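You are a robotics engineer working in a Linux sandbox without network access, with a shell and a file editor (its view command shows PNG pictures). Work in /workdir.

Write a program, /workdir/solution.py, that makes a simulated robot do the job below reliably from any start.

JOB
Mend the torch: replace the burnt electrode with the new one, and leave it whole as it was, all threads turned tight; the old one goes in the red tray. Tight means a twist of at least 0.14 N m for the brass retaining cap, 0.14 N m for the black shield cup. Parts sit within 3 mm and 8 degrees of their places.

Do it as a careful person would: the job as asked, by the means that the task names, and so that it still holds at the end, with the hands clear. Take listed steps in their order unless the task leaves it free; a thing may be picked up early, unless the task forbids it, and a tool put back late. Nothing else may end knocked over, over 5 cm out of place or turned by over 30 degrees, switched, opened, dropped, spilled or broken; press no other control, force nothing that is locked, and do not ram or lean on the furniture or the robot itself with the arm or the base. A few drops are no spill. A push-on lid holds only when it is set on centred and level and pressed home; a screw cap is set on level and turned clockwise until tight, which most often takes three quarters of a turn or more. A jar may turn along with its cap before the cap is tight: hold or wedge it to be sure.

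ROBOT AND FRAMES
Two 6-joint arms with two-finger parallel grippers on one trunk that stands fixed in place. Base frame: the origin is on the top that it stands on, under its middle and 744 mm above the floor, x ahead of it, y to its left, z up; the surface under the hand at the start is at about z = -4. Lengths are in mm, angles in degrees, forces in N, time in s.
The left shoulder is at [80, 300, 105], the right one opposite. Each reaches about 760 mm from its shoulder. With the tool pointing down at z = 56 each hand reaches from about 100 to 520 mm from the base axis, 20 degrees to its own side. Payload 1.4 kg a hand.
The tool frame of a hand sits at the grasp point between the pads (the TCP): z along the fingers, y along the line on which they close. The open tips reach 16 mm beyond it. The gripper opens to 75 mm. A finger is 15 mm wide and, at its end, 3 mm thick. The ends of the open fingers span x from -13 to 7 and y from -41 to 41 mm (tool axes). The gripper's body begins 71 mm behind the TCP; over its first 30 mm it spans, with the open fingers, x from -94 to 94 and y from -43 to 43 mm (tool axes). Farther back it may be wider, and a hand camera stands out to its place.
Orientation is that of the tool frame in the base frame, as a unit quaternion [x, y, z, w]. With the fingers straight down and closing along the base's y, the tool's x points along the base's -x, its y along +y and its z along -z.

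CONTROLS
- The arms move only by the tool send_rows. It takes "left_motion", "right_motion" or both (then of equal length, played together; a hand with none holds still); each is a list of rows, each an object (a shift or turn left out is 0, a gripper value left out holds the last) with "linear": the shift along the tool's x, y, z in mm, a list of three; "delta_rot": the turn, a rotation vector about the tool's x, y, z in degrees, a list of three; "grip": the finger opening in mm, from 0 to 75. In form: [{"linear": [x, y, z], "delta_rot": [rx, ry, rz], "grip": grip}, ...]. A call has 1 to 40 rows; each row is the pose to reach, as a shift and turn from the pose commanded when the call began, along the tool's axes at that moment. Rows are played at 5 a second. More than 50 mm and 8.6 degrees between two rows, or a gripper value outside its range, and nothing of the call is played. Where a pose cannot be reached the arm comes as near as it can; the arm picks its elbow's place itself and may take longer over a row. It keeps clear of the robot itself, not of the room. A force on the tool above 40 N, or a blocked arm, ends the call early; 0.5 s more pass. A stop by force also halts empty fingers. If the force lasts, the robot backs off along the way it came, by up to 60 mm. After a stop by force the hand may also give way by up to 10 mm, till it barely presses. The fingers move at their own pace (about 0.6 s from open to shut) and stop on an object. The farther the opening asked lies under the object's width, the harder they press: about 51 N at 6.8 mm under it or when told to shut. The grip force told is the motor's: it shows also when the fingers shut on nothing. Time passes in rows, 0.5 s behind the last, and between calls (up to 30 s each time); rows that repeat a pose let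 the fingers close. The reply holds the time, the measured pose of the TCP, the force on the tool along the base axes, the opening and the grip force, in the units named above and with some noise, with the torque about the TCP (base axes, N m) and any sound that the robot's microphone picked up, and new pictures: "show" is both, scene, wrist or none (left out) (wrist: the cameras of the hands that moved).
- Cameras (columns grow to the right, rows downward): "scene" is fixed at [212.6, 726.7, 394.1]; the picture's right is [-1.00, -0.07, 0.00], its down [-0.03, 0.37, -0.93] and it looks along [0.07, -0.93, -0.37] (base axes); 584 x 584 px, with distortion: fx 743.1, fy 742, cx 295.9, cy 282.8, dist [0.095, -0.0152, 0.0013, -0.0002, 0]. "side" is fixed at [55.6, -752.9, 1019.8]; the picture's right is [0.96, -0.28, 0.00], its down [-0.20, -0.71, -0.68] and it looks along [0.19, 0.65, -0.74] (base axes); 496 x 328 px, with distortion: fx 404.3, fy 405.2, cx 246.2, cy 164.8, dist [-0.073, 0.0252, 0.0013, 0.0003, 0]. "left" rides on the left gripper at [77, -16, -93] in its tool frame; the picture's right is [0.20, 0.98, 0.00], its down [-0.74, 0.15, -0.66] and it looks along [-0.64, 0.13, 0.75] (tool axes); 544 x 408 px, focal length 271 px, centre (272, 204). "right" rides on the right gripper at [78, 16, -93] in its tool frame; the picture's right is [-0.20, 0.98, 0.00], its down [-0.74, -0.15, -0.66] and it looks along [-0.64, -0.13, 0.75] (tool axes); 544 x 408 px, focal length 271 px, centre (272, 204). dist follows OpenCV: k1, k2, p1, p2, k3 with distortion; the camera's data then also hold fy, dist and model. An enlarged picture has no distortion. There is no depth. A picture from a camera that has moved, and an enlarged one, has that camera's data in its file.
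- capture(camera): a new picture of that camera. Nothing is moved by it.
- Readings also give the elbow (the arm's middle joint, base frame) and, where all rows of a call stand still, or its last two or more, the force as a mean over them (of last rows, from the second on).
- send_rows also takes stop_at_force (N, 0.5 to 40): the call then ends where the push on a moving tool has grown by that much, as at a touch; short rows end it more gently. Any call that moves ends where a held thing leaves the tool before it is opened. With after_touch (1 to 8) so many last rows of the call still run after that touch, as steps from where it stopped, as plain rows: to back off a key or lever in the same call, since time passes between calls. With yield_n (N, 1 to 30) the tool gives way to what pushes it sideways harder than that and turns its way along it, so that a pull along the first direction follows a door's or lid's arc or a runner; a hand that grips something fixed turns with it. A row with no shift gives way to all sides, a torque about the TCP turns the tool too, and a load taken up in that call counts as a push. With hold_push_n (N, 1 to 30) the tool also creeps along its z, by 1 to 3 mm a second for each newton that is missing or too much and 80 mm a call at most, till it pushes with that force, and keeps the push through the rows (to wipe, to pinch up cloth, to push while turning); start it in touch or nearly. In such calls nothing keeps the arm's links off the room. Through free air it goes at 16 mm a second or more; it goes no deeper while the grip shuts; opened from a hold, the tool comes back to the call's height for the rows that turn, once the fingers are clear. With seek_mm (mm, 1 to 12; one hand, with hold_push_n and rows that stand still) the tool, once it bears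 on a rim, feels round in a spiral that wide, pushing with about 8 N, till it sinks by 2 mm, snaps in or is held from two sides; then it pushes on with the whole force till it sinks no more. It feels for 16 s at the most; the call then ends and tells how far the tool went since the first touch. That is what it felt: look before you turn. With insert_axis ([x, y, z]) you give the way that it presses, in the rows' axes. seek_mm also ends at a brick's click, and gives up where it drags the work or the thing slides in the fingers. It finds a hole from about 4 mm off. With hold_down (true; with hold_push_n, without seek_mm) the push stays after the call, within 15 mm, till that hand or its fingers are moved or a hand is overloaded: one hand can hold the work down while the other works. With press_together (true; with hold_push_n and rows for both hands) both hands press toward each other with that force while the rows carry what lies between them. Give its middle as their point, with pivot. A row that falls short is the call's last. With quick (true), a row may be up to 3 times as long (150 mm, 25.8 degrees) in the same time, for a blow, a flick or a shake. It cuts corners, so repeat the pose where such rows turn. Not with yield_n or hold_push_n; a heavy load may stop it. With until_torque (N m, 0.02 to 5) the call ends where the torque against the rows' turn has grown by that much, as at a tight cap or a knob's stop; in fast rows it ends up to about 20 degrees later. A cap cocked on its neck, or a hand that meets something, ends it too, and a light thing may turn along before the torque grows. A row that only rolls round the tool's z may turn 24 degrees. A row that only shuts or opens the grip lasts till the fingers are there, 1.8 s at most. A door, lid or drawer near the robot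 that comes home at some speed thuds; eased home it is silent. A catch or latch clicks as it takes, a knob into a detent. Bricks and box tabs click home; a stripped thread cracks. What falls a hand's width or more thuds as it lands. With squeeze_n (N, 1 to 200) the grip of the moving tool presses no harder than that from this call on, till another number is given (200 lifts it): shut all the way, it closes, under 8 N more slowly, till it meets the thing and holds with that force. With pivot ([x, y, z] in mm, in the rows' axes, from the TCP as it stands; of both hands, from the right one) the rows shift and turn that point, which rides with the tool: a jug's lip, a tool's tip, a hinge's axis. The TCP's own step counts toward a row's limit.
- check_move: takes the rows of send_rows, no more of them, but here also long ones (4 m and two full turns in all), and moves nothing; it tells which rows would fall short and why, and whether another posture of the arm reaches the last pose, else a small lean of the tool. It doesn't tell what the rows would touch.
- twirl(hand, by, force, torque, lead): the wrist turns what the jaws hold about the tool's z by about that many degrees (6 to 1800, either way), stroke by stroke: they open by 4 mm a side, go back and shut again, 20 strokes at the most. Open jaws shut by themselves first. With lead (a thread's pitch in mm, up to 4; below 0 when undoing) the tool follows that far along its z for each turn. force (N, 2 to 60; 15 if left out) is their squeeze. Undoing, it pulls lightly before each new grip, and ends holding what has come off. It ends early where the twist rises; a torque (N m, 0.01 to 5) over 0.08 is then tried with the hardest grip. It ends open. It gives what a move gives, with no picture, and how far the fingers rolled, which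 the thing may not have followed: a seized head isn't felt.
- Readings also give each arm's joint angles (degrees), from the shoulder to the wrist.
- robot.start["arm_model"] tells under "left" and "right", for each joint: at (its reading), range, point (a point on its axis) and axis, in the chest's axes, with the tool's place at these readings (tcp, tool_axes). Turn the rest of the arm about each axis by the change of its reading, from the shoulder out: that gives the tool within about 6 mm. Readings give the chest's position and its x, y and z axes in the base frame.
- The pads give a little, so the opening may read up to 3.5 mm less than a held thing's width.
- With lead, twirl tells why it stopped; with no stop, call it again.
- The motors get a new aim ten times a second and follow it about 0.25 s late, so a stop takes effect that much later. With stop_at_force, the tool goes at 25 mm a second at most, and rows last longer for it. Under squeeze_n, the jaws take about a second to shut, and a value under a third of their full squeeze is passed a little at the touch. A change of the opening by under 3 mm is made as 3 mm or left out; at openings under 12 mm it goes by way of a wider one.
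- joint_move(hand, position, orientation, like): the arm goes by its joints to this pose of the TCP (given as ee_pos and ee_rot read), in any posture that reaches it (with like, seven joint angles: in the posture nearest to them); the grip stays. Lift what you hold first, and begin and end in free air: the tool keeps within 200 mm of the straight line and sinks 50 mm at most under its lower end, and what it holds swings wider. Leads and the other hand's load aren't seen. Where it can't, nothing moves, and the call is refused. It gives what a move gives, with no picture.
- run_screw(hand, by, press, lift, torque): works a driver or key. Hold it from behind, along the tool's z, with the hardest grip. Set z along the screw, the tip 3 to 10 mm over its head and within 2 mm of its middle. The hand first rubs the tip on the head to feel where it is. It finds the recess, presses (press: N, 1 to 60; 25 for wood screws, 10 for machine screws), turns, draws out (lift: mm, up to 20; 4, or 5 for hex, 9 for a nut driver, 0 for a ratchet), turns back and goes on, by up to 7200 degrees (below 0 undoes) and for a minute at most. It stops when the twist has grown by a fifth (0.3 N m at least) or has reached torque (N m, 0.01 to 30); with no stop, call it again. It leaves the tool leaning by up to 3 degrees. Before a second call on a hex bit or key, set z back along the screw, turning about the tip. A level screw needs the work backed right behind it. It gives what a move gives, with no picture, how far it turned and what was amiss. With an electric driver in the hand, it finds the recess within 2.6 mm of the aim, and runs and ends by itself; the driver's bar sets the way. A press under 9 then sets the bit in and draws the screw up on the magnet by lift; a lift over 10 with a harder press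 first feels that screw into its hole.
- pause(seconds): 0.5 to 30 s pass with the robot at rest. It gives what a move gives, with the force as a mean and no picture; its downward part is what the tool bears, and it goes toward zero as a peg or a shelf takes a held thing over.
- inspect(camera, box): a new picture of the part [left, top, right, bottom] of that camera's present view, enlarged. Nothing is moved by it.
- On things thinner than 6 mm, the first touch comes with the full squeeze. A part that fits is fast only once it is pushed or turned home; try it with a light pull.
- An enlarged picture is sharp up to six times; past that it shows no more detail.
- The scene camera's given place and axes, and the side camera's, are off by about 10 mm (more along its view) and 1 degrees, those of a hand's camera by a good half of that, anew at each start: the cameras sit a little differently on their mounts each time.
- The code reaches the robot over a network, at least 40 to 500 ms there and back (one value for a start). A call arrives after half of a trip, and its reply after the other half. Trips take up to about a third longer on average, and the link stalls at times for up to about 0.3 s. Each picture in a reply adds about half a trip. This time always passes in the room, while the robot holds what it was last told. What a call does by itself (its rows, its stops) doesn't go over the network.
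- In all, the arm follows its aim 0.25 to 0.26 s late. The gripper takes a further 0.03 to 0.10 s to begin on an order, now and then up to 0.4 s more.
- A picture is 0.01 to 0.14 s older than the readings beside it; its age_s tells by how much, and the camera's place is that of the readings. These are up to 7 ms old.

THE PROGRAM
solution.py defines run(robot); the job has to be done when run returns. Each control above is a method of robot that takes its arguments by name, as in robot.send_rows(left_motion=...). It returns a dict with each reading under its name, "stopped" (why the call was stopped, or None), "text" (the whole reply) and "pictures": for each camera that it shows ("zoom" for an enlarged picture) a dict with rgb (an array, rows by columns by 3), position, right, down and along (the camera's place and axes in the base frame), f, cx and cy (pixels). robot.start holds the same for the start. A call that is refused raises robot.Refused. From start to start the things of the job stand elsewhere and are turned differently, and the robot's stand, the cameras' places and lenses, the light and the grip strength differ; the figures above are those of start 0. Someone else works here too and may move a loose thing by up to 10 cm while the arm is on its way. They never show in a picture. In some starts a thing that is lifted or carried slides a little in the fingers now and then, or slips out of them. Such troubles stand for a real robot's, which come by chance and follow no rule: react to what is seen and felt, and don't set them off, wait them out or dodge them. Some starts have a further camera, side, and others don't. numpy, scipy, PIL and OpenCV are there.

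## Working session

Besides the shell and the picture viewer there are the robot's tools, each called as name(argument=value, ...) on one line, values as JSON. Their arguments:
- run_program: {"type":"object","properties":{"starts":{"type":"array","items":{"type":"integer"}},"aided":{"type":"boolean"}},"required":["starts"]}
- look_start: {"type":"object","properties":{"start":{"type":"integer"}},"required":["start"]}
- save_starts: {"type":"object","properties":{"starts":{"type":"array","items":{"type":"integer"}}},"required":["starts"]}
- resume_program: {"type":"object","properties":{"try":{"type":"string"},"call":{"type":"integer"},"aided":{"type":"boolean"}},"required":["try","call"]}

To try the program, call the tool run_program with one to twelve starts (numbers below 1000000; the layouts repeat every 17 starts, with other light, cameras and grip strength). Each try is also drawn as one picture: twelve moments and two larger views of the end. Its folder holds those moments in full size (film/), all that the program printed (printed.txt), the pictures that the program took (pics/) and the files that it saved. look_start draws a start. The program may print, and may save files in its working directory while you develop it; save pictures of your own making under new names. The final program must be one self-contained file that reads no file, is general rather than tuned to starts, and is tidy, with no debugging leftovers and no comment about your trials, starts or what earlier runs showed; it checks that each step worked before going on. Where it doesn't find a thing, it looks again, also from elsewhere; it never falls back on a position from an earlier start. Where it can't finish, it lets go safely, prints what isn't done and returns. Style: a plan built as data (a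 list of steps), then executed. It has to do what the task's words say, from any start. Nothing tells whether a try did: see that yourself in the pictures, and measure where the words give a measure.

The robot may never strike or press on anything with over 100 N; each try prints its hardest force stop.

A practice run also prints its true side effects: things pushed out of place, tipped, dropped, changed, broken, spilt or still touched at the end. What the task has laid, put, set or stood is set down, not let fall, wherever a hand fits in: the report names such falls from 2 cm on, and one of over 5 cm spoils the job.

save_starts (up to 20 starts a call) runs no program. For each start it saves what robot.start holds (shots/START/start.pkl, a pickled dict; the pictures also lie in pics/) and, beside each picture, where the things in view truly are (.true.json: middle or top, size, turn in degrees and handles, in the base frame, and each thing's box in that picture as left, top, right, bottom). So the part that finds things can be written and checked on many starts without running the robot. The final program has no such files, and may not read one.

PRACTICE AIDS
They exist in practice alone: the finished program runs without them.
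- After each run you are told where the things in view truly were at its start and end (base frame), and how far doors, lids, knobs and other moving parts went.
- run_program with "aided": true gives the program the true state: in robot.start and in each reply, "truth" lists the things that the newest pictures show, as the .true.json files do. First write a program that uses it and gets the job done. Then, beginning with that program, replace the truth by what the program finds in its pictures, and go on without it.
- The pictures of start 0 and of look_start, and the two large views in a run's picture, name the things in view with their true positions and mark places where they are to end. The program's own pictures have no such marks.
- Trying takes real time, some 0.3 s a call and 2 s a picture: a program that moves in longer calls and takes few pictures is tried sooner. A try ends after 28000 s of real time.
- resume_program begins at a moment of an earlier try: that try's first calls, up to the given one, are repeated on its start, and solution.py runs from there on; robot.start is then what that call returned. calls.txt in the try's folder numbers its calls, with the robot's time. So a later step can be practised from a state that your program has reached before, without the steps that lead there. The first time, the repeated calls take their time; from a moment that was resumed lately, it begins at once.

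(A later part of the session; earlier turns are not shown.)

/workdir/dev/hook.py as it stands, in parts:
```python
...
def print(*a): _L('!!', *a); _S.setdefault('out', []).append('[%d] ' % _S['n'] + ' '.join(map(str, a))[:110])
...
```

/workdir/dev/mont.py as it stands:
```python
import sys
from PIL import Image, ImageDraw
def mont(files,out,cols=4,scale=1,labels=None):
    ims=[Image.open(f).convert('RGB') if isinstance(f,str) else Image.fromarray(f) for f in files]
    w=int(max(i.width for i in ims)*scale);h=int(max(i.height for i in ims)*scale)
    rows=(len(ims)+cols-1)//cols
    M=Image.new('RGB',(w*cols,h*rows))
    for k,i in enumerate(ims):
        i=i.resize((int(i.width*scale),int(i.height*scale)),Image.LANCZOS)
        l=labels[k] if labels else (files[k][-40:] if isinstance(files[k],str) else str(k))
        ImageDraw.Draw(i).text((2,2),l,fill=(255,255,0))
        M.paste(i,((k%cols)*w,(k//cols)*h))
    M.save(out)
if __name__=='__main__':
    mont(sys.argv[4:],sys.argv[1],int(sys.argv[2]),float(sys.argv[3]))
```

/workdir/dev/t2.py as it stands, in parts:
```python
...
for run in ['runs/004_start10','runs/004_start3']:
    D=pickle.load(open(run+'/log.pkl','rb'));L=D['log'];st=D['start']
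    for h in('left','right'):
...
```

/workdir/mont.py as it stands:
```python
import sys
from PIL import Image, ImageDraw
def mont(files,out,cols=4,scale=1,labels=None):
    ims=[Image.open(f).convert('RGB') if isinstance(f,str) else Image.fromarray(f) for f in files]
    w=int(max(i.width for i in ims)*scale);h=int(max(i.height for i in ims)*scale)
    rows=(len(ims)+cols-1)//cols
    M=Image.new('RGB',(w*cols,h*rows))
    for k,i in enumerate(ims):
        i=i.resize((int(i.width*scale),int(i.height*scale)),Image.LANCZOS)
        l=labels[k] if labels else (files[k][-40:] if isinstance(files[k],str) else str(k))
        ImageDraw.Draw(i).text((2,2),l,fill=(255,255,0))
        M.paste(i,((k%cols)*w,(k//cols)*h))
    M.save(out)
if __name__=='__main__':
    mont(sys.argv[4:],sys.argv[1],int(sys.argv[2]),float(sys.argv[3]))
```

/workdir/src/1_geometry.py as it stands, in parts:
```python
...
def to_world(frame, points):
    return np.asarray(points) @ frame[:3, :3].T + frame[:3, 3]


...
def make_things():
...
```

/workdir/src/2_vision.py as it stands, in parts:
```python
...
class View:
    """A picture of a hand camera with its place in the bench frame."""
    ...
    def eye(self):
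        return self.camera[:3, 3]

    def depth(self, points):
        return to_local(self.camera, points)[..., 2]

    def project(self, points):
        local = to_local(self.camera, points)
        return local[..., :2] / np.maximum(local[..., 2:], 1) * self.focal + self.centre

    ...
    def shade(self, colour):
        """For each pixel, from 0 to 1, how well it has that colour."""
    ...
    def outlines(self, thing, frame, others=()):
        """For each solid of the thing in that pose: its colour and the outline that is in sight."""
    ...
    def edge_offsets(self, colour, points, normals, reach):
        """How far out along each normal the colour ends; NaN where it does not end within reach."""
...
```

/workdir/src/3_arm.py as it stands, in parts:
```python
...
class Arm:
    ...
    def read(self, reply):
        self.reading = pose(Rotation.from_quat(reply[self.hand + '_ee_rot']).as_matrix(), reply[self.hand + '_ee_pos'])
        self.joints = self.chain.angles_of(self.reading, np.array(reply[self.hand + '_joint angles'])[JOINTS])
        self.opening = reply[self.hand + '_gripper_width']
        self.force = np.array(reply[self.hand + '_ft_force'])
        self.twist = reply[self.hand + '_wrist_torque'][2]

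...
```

```bash
cd /workdir && grep -v "measure torch" runs/012_start12/log.txt | cut -c1-175 | sed -n '3,200p' | grep -v "stroke True roll -100" | sed 's/  */ /g'; tail -22 runs/012_start3/log.txt | cut -c1-170
```

```text
[53 83s] cal 8 rms*10 [1.1 0.8 1.2 3.1 3.9 2.1] err [ 0.7 -0.7 -0.9 7.2 3.2 3.6 0.1 -0.8 0.3 -0.7 0.8 -0.1 -0. -0.1 0. -0. -0.1 -0. 0.2 -0.2 
[53 83s] STEP calibrate the right arm cpu 11
[74 123s] cal 10 rms*10 [0.5 0.8 1.4 4.5 3.9 2.7] err [ -0.4 -0.5 -0.8 8.8 5. 4.1 -0.1 -1.5 1.6 0.6 -0.7 -1.5 -0. -0.1 0. -0.2 -0.3 -0. 0.8 -0.
[74 123s] STEP map the table cpu 15
[74 123s] STEP find the tray cpu 16
[79 135s] examine red tray [-30. 146.5 12. ] True [-27.6 146.9 14. ] lean 5.10 TRUE@79 [-29.1 147.4 12. ] tilt 0
[79 135s] STEP find the new electrode cpu 18
[84 151s] examine new electrode [110. -65.1 20. ] True [111. -68.8 18.7] lean 0.06 TRUE@84 [109.1 -69.4 20. ] tilt 0
[84 151s] STEP unscrew the shield cup cpu 22
[134 293s] measure shield cup [133, 134] q 0.85 at [ -0.5 -0.2 100.8] lean 0.58 d [ 0.5 -0.3 1.7 -0.5 -0.2 0.2] TRUE@134 [ 0. 0. 101.] tilt 0
[134 293s] STEP set the shield cup aside cpu 23
[134 293s] grasp shield cup cost 0.47 right q [47.5 11.4 98. 49.2 90. 1.4] z [ 0.2 0.2 -0.9]
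[137 295s] measure shield cup [136, 137] q 0.84 at [ -0.4 -0.3 100.7] lean 0.58 d [ 0. 0. -0.8 0. -0.1 -0.1] TRUE@137 [ 0. 0. 101.] tilt 0
[140 301s] move 3 calls, miss [-0.1 -0.1 0.2 0.4 0.1 -0. ]
[141 304s] shut right shield cup 46.70 F [-0.1 1.6 0.5]
[143 310s] carried to [-94.8 -66.5 0. ] q [ 52.7 -11.9 120. 51.9 90.1 1. ]
[144 310s] measure shield cup [144] q 0.78 at [-94. -66.3 103.4] lean 1.30 d [-0.5 0.8 -1.1 0.6 0.5 -1.4] TRUE@144 [-94.9 -66.8 105. ] tilt 1
[150 319s] lower -> -0.05 F [ 1. -0.3 4. ] side [-1. -0.4]
[153 324s] measure shield cup [153] q 0.77 at [-94.8 -66.2 33.5] lean 0.25 d [ 0. -0.3 1. 1.1 0.7 -0.3] TRUE@153 [-95.8 -65.8 34. ] tilt 0
[153 324s] STEP unscrew the retaining cap cpu 24
[203 465s] measure retaining cap [202, 203] q 0.86 at [-0.7 -0.2 97.3] lean 0.72 d [-0.5 0.6 -0.2 -0.7 -0.2 -1.2] TRUE@203 [-1. 0. 98.] tilt 0
[203 465s] STEP set the retaining cap aside cpu 26
[203 465s] grasp retaining cap cost 1.60 right q [47.5 11.3 97.9 49.4 90. 1.4] z [ 0.2 0.2 -0.9]
[206 467s] measure retaining cap [205, 206] q 0.84 at [-0.7 -0.2 97.2] lean 0.67 d [-0.1 -0.3 -0.1 0. -0.1 -0.1] TRUE@206 [-1. 0. 98.] tilt 0
[210 474s] move 4 calls, miss [0.1 0.3 0. 0.2 0.7 0.6]
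[211 476s] shut right retaining cap 33.60 F [-0.3 0.5 -0.3]
[213 483s] carried to [-134.8 23.5 0. ] q [ 68.5 0.5 115.7 42.2 89.5 0.8]
[214 483s] measure retaining cap [214] q 0.80 at [-132.9 23.1 70.3] lean 1.33 d [ 1.1 -1.3 -0. 0.6 1.6 -0.9] TRUE@214 [-134.7 22.7 72. ] tilt 0
[221 492s] lower -> -0.53 F [-1.1 -1.8 -0.9] side [-1.9 0.8]
[224 496s] measure retaining cap [224] q 0.96 at [-136.1 26.6 17.4] lean 0.13 d [ 0.1 0.1 -2.5 0.5 2.3 -1.5] TRUE@224 [-136.7 25.7 19. ] tilt 0
[224 496s] STEP set the nozzle aside cpu 27
[224 496s] grasp nozzle cost 2.18 right q [47.4 11.2 94.3 53.1 89.9 1.3] z [ 0.2 0.2 -0.9]
[227 499s] measure nozzle [226, 227] q 0.90 at [ -0.6 -0.3 112.4] lean 0.71 d [ 0.4 -0.6 0.2 -0.6 -0.3 -0.1] TRUE@227 [ 0. 0. 113.] tilt 0
[230 504s] move 3 calls, miss [ 0.2 -0.1 0. 0.3 0.2 0.2]
[231 506s] shut right nozzle 20.80 F [0.1 0.4 0.3]
[233 512s] carried to [ -49.8 -136.5 0. ] q [ 33.7 -13.8 130.9 42.9 90. 1.3]
[234 512s] measure nozzle [234] q 0.58 at [ -46.7 -133.8 54.5] lean 3.84 d [-3.1 -2.1 0.3 3.9 2.2 -4.3] TRUE@234 [ -50.7 -135.4 59. ] tilt 1
[241 522s] lower -> -4.01 F [-0.9 -0.5 3.2] side [-0.3 -1.9]
[244 526s] measure nozzle [244] q 0.70 at [ -51.9 -138.6 9.1] lean 0.06 d [-0.1 -0. -0.6 -1.9 -0.2 0.6] TRUE@244 [ -54.8 -140.3 13. ] tilt 0
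[244 526s] STEP set the swirl ring aside cpu 28
[244 526s] grasp swirl ring cost 3.44 right q [47.4 11.4 97.5 49.6 90. 1.3] z [ 0.2 0.2 -0.9]
[247 529s] measure swirl ring [246, 247] q 0.96 at [-0.4 0.1 92.1] lean 1.18 d [ 1. -0.6 0.2 -0.4 0.1 0.1] TRUE@247 [ 0. 0. 92.] tilt 0
[249 533s] move 2 calls, miss [ 0. -0. 0. 0.4 -0. 0. ]
[250 535s] shut right swirl ring 19.80 F [ 0.5 -0.5 0.6]
[252 541s] carried to [ -19.8 -221.5 0. ] q [ 11.3 -13.7 130.8 43.2 90.2 1. ]
[253 541s] measure swirl ring [253] q 0.98 at [ -18.3 -222.5 53.3] lean 0.93 d [-0.2 0.9 -0.1 -0.1 -0.1 -1.1] TRUE@253 [ -17.8 -222.8 54. ] tilt 1
[260 551s] lower -> -0.33 F [-2.2 -0.6 11.6] side [-1.2 1.7]
[264 556s] measure swirl ring [264] q 0.95 at [ -20.2 -220.4 6.9] lean 0.07 d [ 0. -0.1 1.5 0.8 -0.6 -0.7] TRUE@264 [ -20.8 -219.8 8. ] tilt 0
[264 556s] STEP put the burnt electrode in the tray cpu 29
[271 569s] examine red tray [-26.9 147.7 12. ] True [-27.7 147.2 11.4] lean 0.81 TRUE@271 [-29.1 147.4 12. ] tilt 0
[271 569s] grasp burnt electrode cost 5.50 left q [51.4 22.4 82.9 55.2 88. -0. ] z [ 0.2 -0.3 -0.9]
[274 573s] measure burnt electrode [273, 274] q 1.00 at [-0.3 0.4 92.2] lean 0.04 d [ 0. -0. 0.3 -0.3 0.4 0.2] TRUE@274 [ 0. 0. 92.] tilt 0
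[278 579s] move 4 calls, miss [ 0. 0.1 0. -0.4 0.4 -1.1]
[279 581s] shut left burnt electrode 12.20 F [ 0.3 -0.2 0.2]
[281 587s] carried to [-27.7 147.2 4. ] q [ 39.9 -2.8 118.3 48.6 98.1 29.7]
[282 587s] measure burnt electrode [282] q 1.00 at [-30.6 148. 68.5] lean 2.12 d [-0.3 -2.6 0.4 -1.2 -0.2 0.6] TRUE@282 [-30.1 148.4 68. ] tilt 1
[289 597s] lower -> -0.11 F [-0.9 -0.4 6.1] side [ 1.2 -0.9]
[293 602s] measure burnt electrode [293] q 0.97 at [-26.3 145.1 24.1] lean 0.44 d [-0. -0.3 1.3 0.2 -1.2 0.2] TRUE@293 [-27.1 146.4 24. ] tilt 0
[293 602s] STEP put the new electrode in cpu 31
[293 602s] grasp new electrode cost 6.36 right q [ 27.2 29.2 89.1 50.8 72.4 -59.4] z [ 0. 0.3 -0.9]
[296 610s] measure new electrode [296] q 0.90 at [110. -68.4 19.3] lean 0.19 d [ 0.1 0.2 -0.9 -1. 0.4 0.6] TRUE@296 [109.1 -69.4 20. ] tilt 0
[298 612s] measure new electrode [298] q 0.83 at [109.4 -67.3 19. ] lean 0.28 d [ 0.1 0. 0.5 -0.5 1. -0.3] TRUE@298 [109.1 -69.4 20. ] tilt 0
[298 612s] measure new electrode [296, 298] q 0.77 at [109.9 -66.8 18.3] lean 0.76 d [ 0.3 0.4 -0.9 0.5 0.5 -0.7] TRUE@298 [109.1 -69.4 20. ] tilt 0
[302 617s] move 4 calls, miss [ 0.3 -0.1 0. 0.9 1.2 1.2]
[303 620s] shut right new electrode 12.20 F [-2.9 -1.1 -0.4]
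[305 625s] carried to [ 0. 0. 72.] q [47.4 12.3 85.7 61.1 89.7 1.2]
[308 627s] measure new electrode [307, 308] q 0.97 at [ -1.1 -0.1 118.4] lean 0.26 d [ 0.3 -0.1 0.4 -1.7 0.2 1.8] TRUE@308 [ -1. 0. 118.] tilt 1
[309 629s] move 1 calls, miss [ 0.1 -0.1 0. -0.3 -0. -0.5]
[313 634s] move 4 calls, miss [ 0.2 -0.2 -0.1 0.8 0. 0.9]
[320 643s] lower -> -0.57 F [-1.5 -0.3 5.5] side [-0.5 0.1]
[322 643s] measure new electrode [321, 322] q 0.84 at [ 0.6 0.1 91.6] lean 2.26 d [-1.4 1.8 -0.2 1.1 -0. 0.1] TRUE@322 [ 0. 0. 92.] tilt 1
[327 649s] measure new electrode [326, 327] q 0.90 at [-0.1 -0.2 92.2] lean 0.41 d [-0.3 0.3 -0. -0.1 -0.2 0.2] TRUE@327 [ 0. 0. 92.] tilt 0
[327 649s] STEP put the swirl ring on cpu 32
[327 649s] grasp swirl ring cost 3.54 right q [ 11.9 -11.4 140.6 30.1 90.1 1.4] z [ 0.3 0.1 -0.9]
[329 653s] measure swirl ring [329] q 0.97 at [ -20.2 -219.7 7.1] lean 0.10 d [-0. -0. -0.1 -0.1 0.8 0.1] TRUE@329 [ -20.8 -219.8 8. ] tilt 0
[331 655s] measure swirl ring [331] q 0.84 at [ -20.5 -219.6 6.8] lean 0.23 d [-0. -0.1 -1.1 -0.2 0.1 -0.3] TRUE@331 [ -20.8 -219.8 8. ] tilt 0
[331 655s] measure swirl ring [329, 331] q 0.90 at [ -19.7 -219.6 6.4] lean 0.43 d [ 0. -0.2 1.5 0.8 0. -0.4] TRUE@331 [ -20.8 -219.8 8. ] tilt 0
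[335 660s] move 4 calls, miss [-0.3 -0.3 -0.1 -0.4 -0.4 0.3]
[336 663s] shut right swirl ring 19.80 F [ 0.5 0.1 -0.6]
[338 669s] carried to [ 0. 0. 84.] q [47.6 11.1 86.9 60.5 90.6 1.6]
[341 670s] measure swirl ring [340, 341] q 0.75 at [ -2.7 -0.7 134.1] lean 1.35 d [ 1.5 -0.7 -0.1 -2.1 -0.2 1.6] TRUE@341 [ -3. -1. 134.] tilt 1
[342 672s] move 1 calls, miss [ 0.4 0.3 0. -0.2 0.1 0.4]
[345 676s] move 3 calls, miss [-0.1 -0.2 0. 0.1 0.3 -0.1]
[356 691s] lower -> -0.25 F [-0.2 1.3 3.8] side [-0.2 -0. ]
[358 691s] measure swirl ring [357, 358] q 0.90 at [ 0.6 -0.3 92.3] lean 0.41 d [-0.3 -0.2 0.1 0.8 -0.3 0.6] TRUE@358 [ 1. -0. 92.] tilt 2
[362 695s] measure swirl ring [361, 362] q 0.96 at [ 0.5 -0.2 92.2] lean 1.25 d [ 1.1 -0.5 -1. 0.5 -0.2 0.2] TRUE@362 [ 0. 0. 92.] tilt 0
[362 695s] STEP put the nozzle on cpu 34
[362 695s] grasp nozzle cost 2.10 right q [ 33.4 -11.3 140.4 30. 90. 1.4] z [ 0.3 0.2 -0.9]
[364 699s] measure nozzle [364] q 0.70 at [ -51.5 -139.6 9.3] lean 0.11 d [-0.1 -0. -0.2 0.5 -1. 0.2] TRUE@364 [ -54.8 -140.3 13. ] tilt 0
[366 701s] measure nozzle [366] q 0.82 at [ -51.7 -139.8 9.9] lean 0.04 d [ 0.1 -0.1 -0.8 -0.3 -0.2 0.6] TRUE@366 [ -54.8 -140.3 13. ] tilt 0
[366 701s] measure nozzle [364, 366] q 0.73 at [ -52.2 -139.9 10.2] lean 0.24 d [ 0.1 -0.2 -3.4 -0.4 -0.1 0.3] TRUE@366 [ -54.8 -140.3 13. ] tilt 0
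[370 706s] move 4 calls, miss [-0.1 0.1 -0.1 0.8 -0.3 0.1]
[371 708s] shut right nozzle 20.80 F [-0.5 0.2 0.6]
[373 714s] carried to [ 0. 0. 100.] q [47.1 11.9 83.4 63.5 89.7 1. ]
[376 716s] measure nozzle [375, 376] q 0.82 at [ -2.1 -2. 137.7] lean 1.31 d [ 1.2 -1.5 0.3 -2.4 -1.7 1.8] TRUE@376 [ -1. -2. 138.] tilt 1
[378 719s] move 2 calls, miss [-0. -0.1 -0.2 0.1 0.3 -0.1]
[379 720s] move 1 calls, miss [-0. -0. -0.2 0.3 -0. 0.1]
[386 729s] lower -> -1.05 F [0.1 0.5 6.1] side [ 0. -0.1]
[388 729s] measure nozzle [387, 388] q 0.68 at [ -0.2 0.6 112.4] lean 0.30 d [ 0.1 -0.2 0.1 -0.3 0.7 1. ] TRUE@388 [ 0. 1. 113.] tilt 1
[392 734s] measure nozzle [391, 392] q 0.88 at [ 0. 0.1 112.3] lean 0.78 d [ 0.5 -0.6 -1.1 0. 0.1 -0.2] TRUE@392 [ 0. 0. 113.] tilt 0
[392 734s] STEP put the retaining cap on cpu 36
[392 734s] grasp retaining cap cost 1.35 right q [ 69.6 5.4 123.4 29.6 90. 1.4] z [ 0.1 0.3 -0.9]
[394 738s] measure retaining cap [394] q 0.92 at [-134.8 25.7 16.9] lean 0.17 d [ 0. -0. -2.1 1.4 -0.9 -0.6] TRUE@394 [-136.7 25.7 19. ] tilt 0
[396 740s] measure retaining cap [396] q 0.84 at [-135.9 25.9 17.5] lean 0.23 d [ 0.1 -0. -0.6 -1.2 0.1 0.6] TRUE@396 [-136.7 25.7 19. ] tilt 0
[396 740s] measure retaining cap [394, 396] q 0.74 at [-135.2 25.7 17.3] lean 0.31 d [ 0. -0.1 -4.2 0.7 -0.1 -0.2] TRUE@396 [-136.7 25.7 19. ] tilt 0
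[400 745s] move 4 calls, miss [-0.2 0.2 -0. -0.1 0.5 -0.1]
[401 748s] shut right retaining cap 33.30 F [ 0.1 -0.9 1.1]
[403 753s] carried to [ 0. 0. 79.] q [47.4 12. 82. 64.9 90.3 1. ]
[406 754s] measure retaining cap [405, 406] q 0.79 at [ -1.6 -0.9 158.9] lean 2.15 d [ 1.2 1.8 0.6 -1.6 -0.8 1.6] TRUE@406 [ -1. -1. 159.] tilt 1
[410 760s] move 4 calls, miss [-0.3 -0. -0. 0.6 -0.1 0.4]
[411 761s] move 1 calls, miss [-0.2 -0.1 0. -0.3 -0.5 -0.3]
[427 784s] lower -> -1.05 F [-0.1 0. 3.6] side [-0.4 -0.1]
[429 784s] measure retaining cap [428, 429] q 0.81 at [-0.2 -0.2 97.1] lean 2.85 d [ 0.9 2.6 0.3 0.2 -0.1 -0.3] TRUE@429 [ 0. 0. 98.] tilt 0
[433 788s] measure retaining cap [432, 433] q 0.84 at [-0.5 -0.2 97.2] lean 0.33 d [-0.2 0.2 0.2 -0.5 -0.2 -1.3] TRUE@433 [ 0. 0. 98.] tilt 0
[433 788s] STEP tighten the retaining cap cpu 38
[440 810s] stroke True roll 100.00 z 98.77 F [ 1.5 -0.4 2.9] M 0.02 w 33.30
[446 830s] stroke True roll 100.00 z 98.48 F [-0.5 -0.3 1.6] M 0.02 w 33.60
[451 850s] stroke True roll 100.00 z 98.67 F [2. 1.1 2.5] M 0.04 w 33.90
[459 873s] stroke True roll 100.00 z 97.49 F [ 1.9 -0.4 2.4] M 0.03 w 33.00
[464 892s] stroke True roll 100.00 z 98.81 F [2.6 0.5 4.5] M 0.02 w 33.90
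[469 909s] ROBOT stopped in row 14 (right hand): the torque grew by the amount asked; the commanded pose is now the measured one ['stopped in row 14 (right hand): the tor
[469 909s] stroke False roll -13.77 z 99.39 F [-3.5 -3.9 -0.5] M -0.16 w 33.00
[487 934s] wrench False [0.02, 0.04, 0.14, 0.24, 0.21, 0.21, 0.17, 0.23, 0.26, 0.24, 0.27, 0.23, 0.13, 0.24, 0.3, 0.36]
[492 944s] ROBOT stopped in row 4 (right hand): the torque grew by the amount asked; the commanded pose is now the measured one ['stopped in row 4 (right hand): the torqu
[492 944s] stroke False roll -90.75 z 99.62 F [0.6 3.3 3.5] M -0.13 w 33.30
[501 957s] wrench True [0.02, 0.14, 0.2, 0.26, 0.47, 0.58, 0.37]
[506 963s] measure retaining cap [505, 506] q 0.81 at [-0.4 -0.3 94. ] lean 0.43 d [-0.3 0.3 -0.5 -0.4 -0.3 -1. ] TRUE@506 [ 0. 0. 95.] tilt 0
[506 963s] STEP put the shield cup on cpu 39
[506 963s] grasp shield cup cost 0.57 right q [ 52.9 -9. 134.5 33.3 89.9 1.4] z [ 0.2 0.3 -0.9]
[508 967s] measure shield cup [508] q 0.83 at [-95.9 -65.4 33.2] lean 0.29 d [-0. -0.1 3.5 -1.1 0.8 -0.3] TRUE@508 [-95.8 -65.8 34. ] tilt 0
[510 970s] measure shield cup [510] q 0.77 at [-95.3 -66. 33.1] lean 0.23 d [-0.4 0.3 -1.3 0.6 -0.6 -0.1] TRUE@510 [-95.8 -65.8 34. ] tilt 0
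[510 970s] measure shield cup [508, 510] q 0.76 at [-95.6 -65.5 33.1] lean 0.03 d [ 0.2 -0.1 -5. -0.3 0.4 -0. ] TRUE@510 [-95.8 -65.8 34. ] tilt 0
[513 974s] move 3 calls, miss [-0.2 0.1 -0.1 -0.2 0.2 -0.1]
[514 976s] shut right shield cup 46.70 F [ 0.3 -0.6 -0.2]
[516 982s] carried to [ 0. 0. 66.7] q [47.2 12.8 78.7 67.6 90. 1. ]
[519 983s] measure shield cup [518, 519] q 0.75 at [ -2.1 -0.7 170.4] lean 0.34 d [ 0.3 0.2 -0.5 -0.2 -0.7 -0.2] TRUE@519 [ -2. -1. 171.] tilt 0
[523 989s] move 4 calls, miss [-0.1 -0.1 0.3 0.9 0.4 -0. ]
[527 994s] move 4 calls, miss [ 0.1 -0. 0.1 -0.2 0.8 0.5]
[547 1022s] lower -> -1.27 F [-2. -1.2 6.4] side [ 0.5 -0.9]
[549 1022s] measure shield cup [548, 549] q 0.85 at [ -0.1 -0.3 100.4] lean 0.25 d [ 0.1 0.4 0.1 -0.6 0.6 1.1] TRUE@549 [ 0. 0. 101.] tilt 0
[553 1027s] measure shield cup [552, 553] q 0.84 at [ -0.4 -0.3 100.7] lean 0.55 d [ 0.5 -0.3 -2.3 -0.4 -0.3 0.1] TRUE@553 [ 0. 0. 101.] tilt 0
[553 1027s] STEP tighten the shield cup cpu 41
[560 1049s] stroke True roll 100.00 z 94.56 F [1.5 0.9 3.9] M 0.02 w 45.80
[565 1069s] stroke True roll 100.00 z 95.26 F [ 2.8 -0.7 2.8] M 0.01 w 47.00
[570 1088s] stroke True roll 100.00 z 95.50 F [ 1. -1. 2.6] M 0.01 w 47.00
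[575 1107s] stroke True roll 100.00 z 94.65 F [1.4 0.3 3. ] M 0.00 w 45.80
[580 1126s] stroke True roll 100.00 z 95.47 F [2.3 1.6 3.3] M 0.03 w 47.00
[585 1142s] ROBOT stopped in row 12 (right hand): the torque grew by the amount asked; the commanded pose is now the measured one ['stopped in row 12 (right hand): the to
[585 1142s] stroke False roll -26.43 z 95.86 F [0.3 1.9 2. ] M -0.21 w 47.00
[603 1166s] wrench False [0.02, -0.04, 0.13, 0.17, 0.15, 0.16, 0.17, 0.23, 0.27, 0.28, 0.16, 0.23, 0.17, 0.24, 0.23, 0.3]
[608 1176s] ROBOT stopped in row 4 (right hand): the torque grew by the amount asked; the commanded pose is now the measured one ['stopped in row 4 (right hand): the torq
[608 1176s] stroke False roll -97.06 z 96.62 F [ 1.2 2.1 -0.2] M -0.19 w 45.80
[618 1190s] wrench True [0.0, -0.01, 0.01, 0.19, 0.28, 0.41, 0.54, 0.21]
[623 1196s] measure shield cup [622, 623] q 0.83 at [-0.4 -0.2 96.1] lean 0.70 d [ 0.6 -0.4 0. -0.4 -0.2 0.2] TRUE@623 [ 0. 0. 96.] tilt 0
[623 1196s] STEP take the hands clear cpu 42
[624 1202s] !! The torch is mended.
[134 285s]   grasp shield cup cost 0.06 right q [ 55.   -2.4 111.1  49.1  90.5   1.4] z [ 0.2  0.3 -0.9]
[137 287s]   measure shield cup [136, 137] q 0.72 at [ -0.6  -0.1 100.5] lean 0.50 d [ 0.1 -0.1  0.2 -0.1 -0.  -0. ] TRUE@137 [  0.   0. 100.] tilt 0
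[141 294s]   move 4 calls, miss [-0.3  0.1  0.2  0.3 -0.4  0.3]
[142 296s]   shut right shield cup 46.80 F [-0.5  2.7  1.5]
[144 303s]   carried to [-97.9  23.5   0. ] q [ 74.   -7.3 113.9  52.2  90.1   1.4]
[145 303s]   measure shield cup [145] q 0.78 at [-99.1  23.9 105.4] lean 1.12 d [-0.4 -0.1 -0.7  0.2  0.5 -0.7] TRUE@145 [-99.1  23.4 106. ] tilt 1
[152 312s]   lower -> -0.73 F [ 0.2 -0.2  8.2] side [ 0.4 -0.5]
[155 316s]   measure shield cup [155] q 0.77 at [-97.6  23.4  33.8] lean 0.33 d [-0.3 -0.3 -3.7 -0.2  0.4  0.6] TRUE@155 [-98.1  23.4  34. ] tilt 0
[155 316s] STEP unscrew the retaining cap cpu 25
[162 336s]   stroke True roll -100.00 z 100.09 F [ 0.  -0.9 -1.5] M -0.02 w 33.70
[169 357s]   stroke True roll -100.00 z 100.28 F [1.1 1.  0.2] M -0.01 w 33.30
[176 379s]   stroke True roll -100.00 z 100.41 F [ 0.5 -0.5  1.7] M -0.03 w 33.20
[183 400s]   stroke True roll -100.00 z 100.26 F [0.7 2.2 1.1] M -0.04 w 33.70
[190 421s]   stroke True roll -100.00 z 100.03 F [0.  1.1 2.2] M -0.02 w 33.30
[197 442s]   stroke True roll -100.00 z 100.03 F [0.3 1.5 1.5] M 0.01 w 33.20
[204 453s]   measure retaining cap [203, 204] q 0.90 at [-0.6  0.1 97. ] lean 1.25 d [ 1.  -0.7  0.5 -0.6  0.1 -1.5] TRUE@204 [ 0.  0. 98.] tilt 0
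[204 453s]   !! While trying to unscrew the retaining cap: the retaining cap is still on its thread
[206 456s] STEP unscrew the retaining cap cpu 26
[213 476s]   stroke True roll -100.00 z 100.29 F [1.5 1.7 0.3] M -0.03 w 33.70
[220 486s]   measure retaining cap [219, 220] q 0.89 at [-0.5  0.2 96.9] lean 1.50 d [ 1.4 -0.6 -0.4 -0.5  0.2 -1.6] TRUE@220 [ 0.  0. 98.] tilt 0
[220 486s]   !! While trying to unscrew the retaining cap: the retaining cap is still on its thread
[222 490s]   !! Not done: unscrew the retaining cap; set the retaining cap aside; set the nozzle aside; set the swirl ring aside; put the burnt electrode in the tray; put
```

View /workdir/runs/012_start12/film.png

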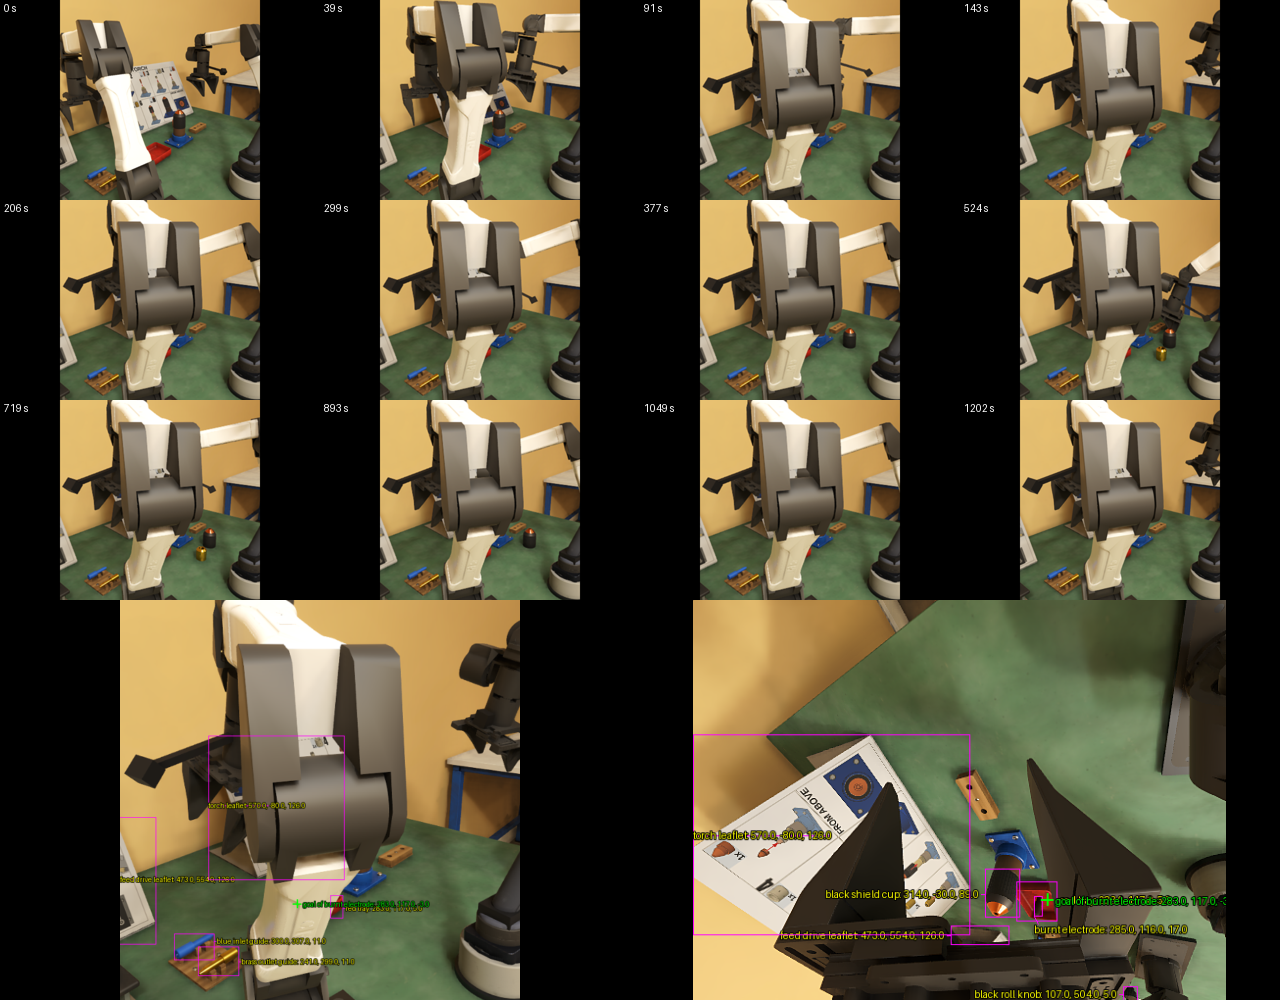

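```bash
cd /workdir && ls runs/012_start12/pics | head -5; cat > dev/lib.py <<'E'
import sys,pickle,glob,time,os;sys.path.insert(0,'/workdir/dev')
from PIL import Image
for f in sorted(glob.glob('/workdir/src/[1-9]_*.py')): exec(compile(open(f).read(),f,'exec'))
from mont import mont
np.set_printoptions(precision=2,suppress=True,linewidth=200)
class Run:
    def __init__(s,name):
        a,_,b=name.partition('_');s.dir=f'/workdir/runs/{int(a):03d}_start{b}' if not name.startswith(('/','runs')) else name
        s.D=pickle.load(open(s.dir+'/log.pkl','rb'));s.meas=s.D['meas'] or [];s.rec=s.D['rec']
    def rgb(s,n): return np.array(Image.open(glob.glob(f'{s.dir}/pics/{n:03d}_*.png')[0]).convert('RGB'))
    def views(s,m):
        out=[]
        for (p,g,c,h),cam in m['views']:
            v=View({**p,'rgb':s.rgb(p['n'])},g,c,h);v.camera=cam;v.n=p['n'];out.append(v)
        return out
    def others(s,m,TH):
        for k,T in m['others'].items(): TH[k].pose=T
        return [TH[k] for k in m['others']]
def draw(v,th,T,others=(),crop=False):
    im=np.clip(v.rgb,0,255).astype(np.uint8);k=1;o0=np.zeros(2)
    if crop:
        c=to_world(T,th.middle);r=(max(th.radius,th.height/2)*1.25+6)*v.focal/v.depth(c);k=150/r;o0=v.project(c)-r
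        im=cv2.warpAffine(im,np.array([[k,0,-k*o0[0]],[0,k,-k*o0[1]]]),(300,300))
    for c,P,N in v.outlines(th,T,others):
        o=v.edge_offsets(c,P,N,1.3)
        for u,x in zip((v.project(P)-o0)*k,o): cv2.circle(im,tuple(int(round(a)) for a in u),1,(0,255,255) if abs(x)<.5 else (255,0,255),-1)
    return im[::-1,::-1]
E
cat > dev/sm.py <<'E'
# sm.py RUN cols scale crop selectors...   (selector: thing name or call number)
exec(open('/workdir/dev/lib.py').read())
R=Run(sys.argv[1]);TH=make_things();ims=[];lab=[];seen=set()
for m in R.meas:
    if m['thing'] in sys.argv[5:] or str(m['n']) in sys.argv[5:]:
        for v in R.views(m):
            if v.n in seen: continue
            seen.add(v.n);ims.append(draw(v,TH[m['thing']],m['T'],R.others(m,TH),int(sys.argv[4])));lab.append('%d %s q%.2f'%(v.n,m['thing'],m['q']))
mont(ims,'/workdir/v/a.png',int(sys.argv[2]),float(sys.argv[3]),lab)
E
python3 dev/sm.py 12_12 6 1 1 nozzle 203 224 396 298 308; python3 - <<'E'
exec(open('/workdir/dev/lib.py').read())
R=Run('12_12')
for a,b in((297,303),(308,314),(519,528)):
    for n in range(a,b):
        r=R.rec[n-1]
        if r[0]=='send_rows': print(n,r[1],r[2]['right_ee_pos'],r[2]['right_joint angles'],r[2]['right_ft_force'])
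R=Run('12_3');ns=[i+1 for i,r in enumerate(R.rec[:37]) if r[0]=='inspect']
ims=[R.rgb(n) for n in ns]
ims+=[np.dstack([(View(dict(rgb=im,f=1,cx=0,cy=0),R.D['cal'][i//4][2],np.eye(4),[]).shade('black')*255).astype(np.uint8)]*3) for i,im in enumerate(ims)]
mont(ims,'/workdir/v/b.png',8,.42)
E
```

```text
000_left.json
000_left.png
000_right.json
000_right.png
000_scene.json
297 {'right_motion': 6} [422.4, -95.7, 36.5] [27.5, 28.4, 0.0, 88.5, 52.1, 72.4, -59.1] [0.9, 0.1, 1.4]
299 {'right_motion': 3} [423.6, -95.0, 28.0] [27.4, 29.6, 0.0, 88.5, 51.3, 72.3, -59.1] [-2.6, -0.8, 0.5]
300 {'right_motion': 3} [422.8, -95.1, 27.3] [27.4, 29.2, 0.0, 89.3, 50.6, 72.3, -59.1] [1.3, -0.7, -1.2]
301 {'right_motion': 3} [423.2, -95.3, 27.1] [27.4, 29.2, 0.0, 89.3, 50.6, 72.3, -59.1] [-0.2, 0.1, -0.1]
302 {'right_motion': 3} [424.1, -94.1, 28.9] [27.5, 29.2, 0.0, 88.9, 50.7, 72.3, -59.1] [-1.9, -0.5, -0.6]
309 {'right_motion': 3} [311.8, -26.1, 119.9] [47.3, 12.1, 0.0, 92.2, 54.9, 90.1, 1.5] [-1.7, -2.8, -1.8]
310 {'right_motion': 3} [312.6, -26.4, 117.7] [47.1, 12.4, 0.0, 92.4, 54.5, 90.1, 1.5] [-1.5, -0.9, -1.4]
311 {'right_motion': 3} [312.5, -26.6, 116.6] [47.2, 12.3, 0.0, 92.7, 54.3, 90.1, 1.5] [-3.3, -3.4, -1.9]
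312 {'right_motion': 3} [311.1, -25.9, 116.5] [47.4, 12.1, 0.0, 93.2, 53.9, 90.1, 1.5] [-1.4, -1.5, -2.7]
313 {'right_motion': 3} [312.9, -26.0, 117.8] [47.1, 12.3, 0.0, 92.6, 54.2, 90.1, 1.6] [-1.3, -0.8, -1.2]
520 {'right_motion': 3} [310.1, -27.4, 165.1] [47.3, 12.2, 0.0, 82.0, 64.7, 90.0, 1.2] [-0.1, 0.3, -0.6]
521 {'right_motion': 3} [309.5, -26.8, 162.1] [47.6, 12.0, 0.0, 83.0, 63.8, 90.2, 0.9] [1.3, 1.5, 0.6]
522 {'right_motion': 3} [310.4, -25.9, 164.4] [47.6, 12.0, 0.0, 82.4, 64.0, 90.2, 0.9] [-2.3, -1.3, -1.3]
523 {'right_motion': 3} [310.7, -26.4, 163.4] [47.5, 12.4, 0.0, 82.1, 64.4, 90.1, 0.5] [0.0, -0.4, -0.3]
524 {'right_motion': 3} [309.0, -27.4, 159.3] [47.6, 12.0, 0.0, 83.4, 63.7, 90.1, 0.8] [0.8, 1.6, 1.2]
525 {'right_motion': 3} [310.2, -26.8, 160.9] [47.5, 12.1, 0.0, 83.1, 63.7, 90.1, 0.8] [0.4, -1.4, -0.8]
526 {'right_motion': 3} [309.6, -27.5, 160.2] [47.5, 12.0, 0.0, 83.3, 63.6, 90.1, 0.8] [1.1, 1.0, -0.3]
527 {'right_motion': 3} [309.6, -26.0, 160.4] [47.6, 12.1, 0.0, 83.1, 63.6, 90.1, 0.9] [-1.4, -1.0, -1.8]Traceback (most recent call last):
  File "/workdir/dev/sm.py", line 6, in <module>
    for v in R.views(m):
             ~~~~~~~^^^
  File "<string>", line 14, in views
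  File "<string>", line 10, in rgb
IndexError: list index out of range
Traceback (most recent call last):
  File "<stdin>", line 8, in <module>
  File "<string>", line 10, in rgb
IndexError: list index out of range
```

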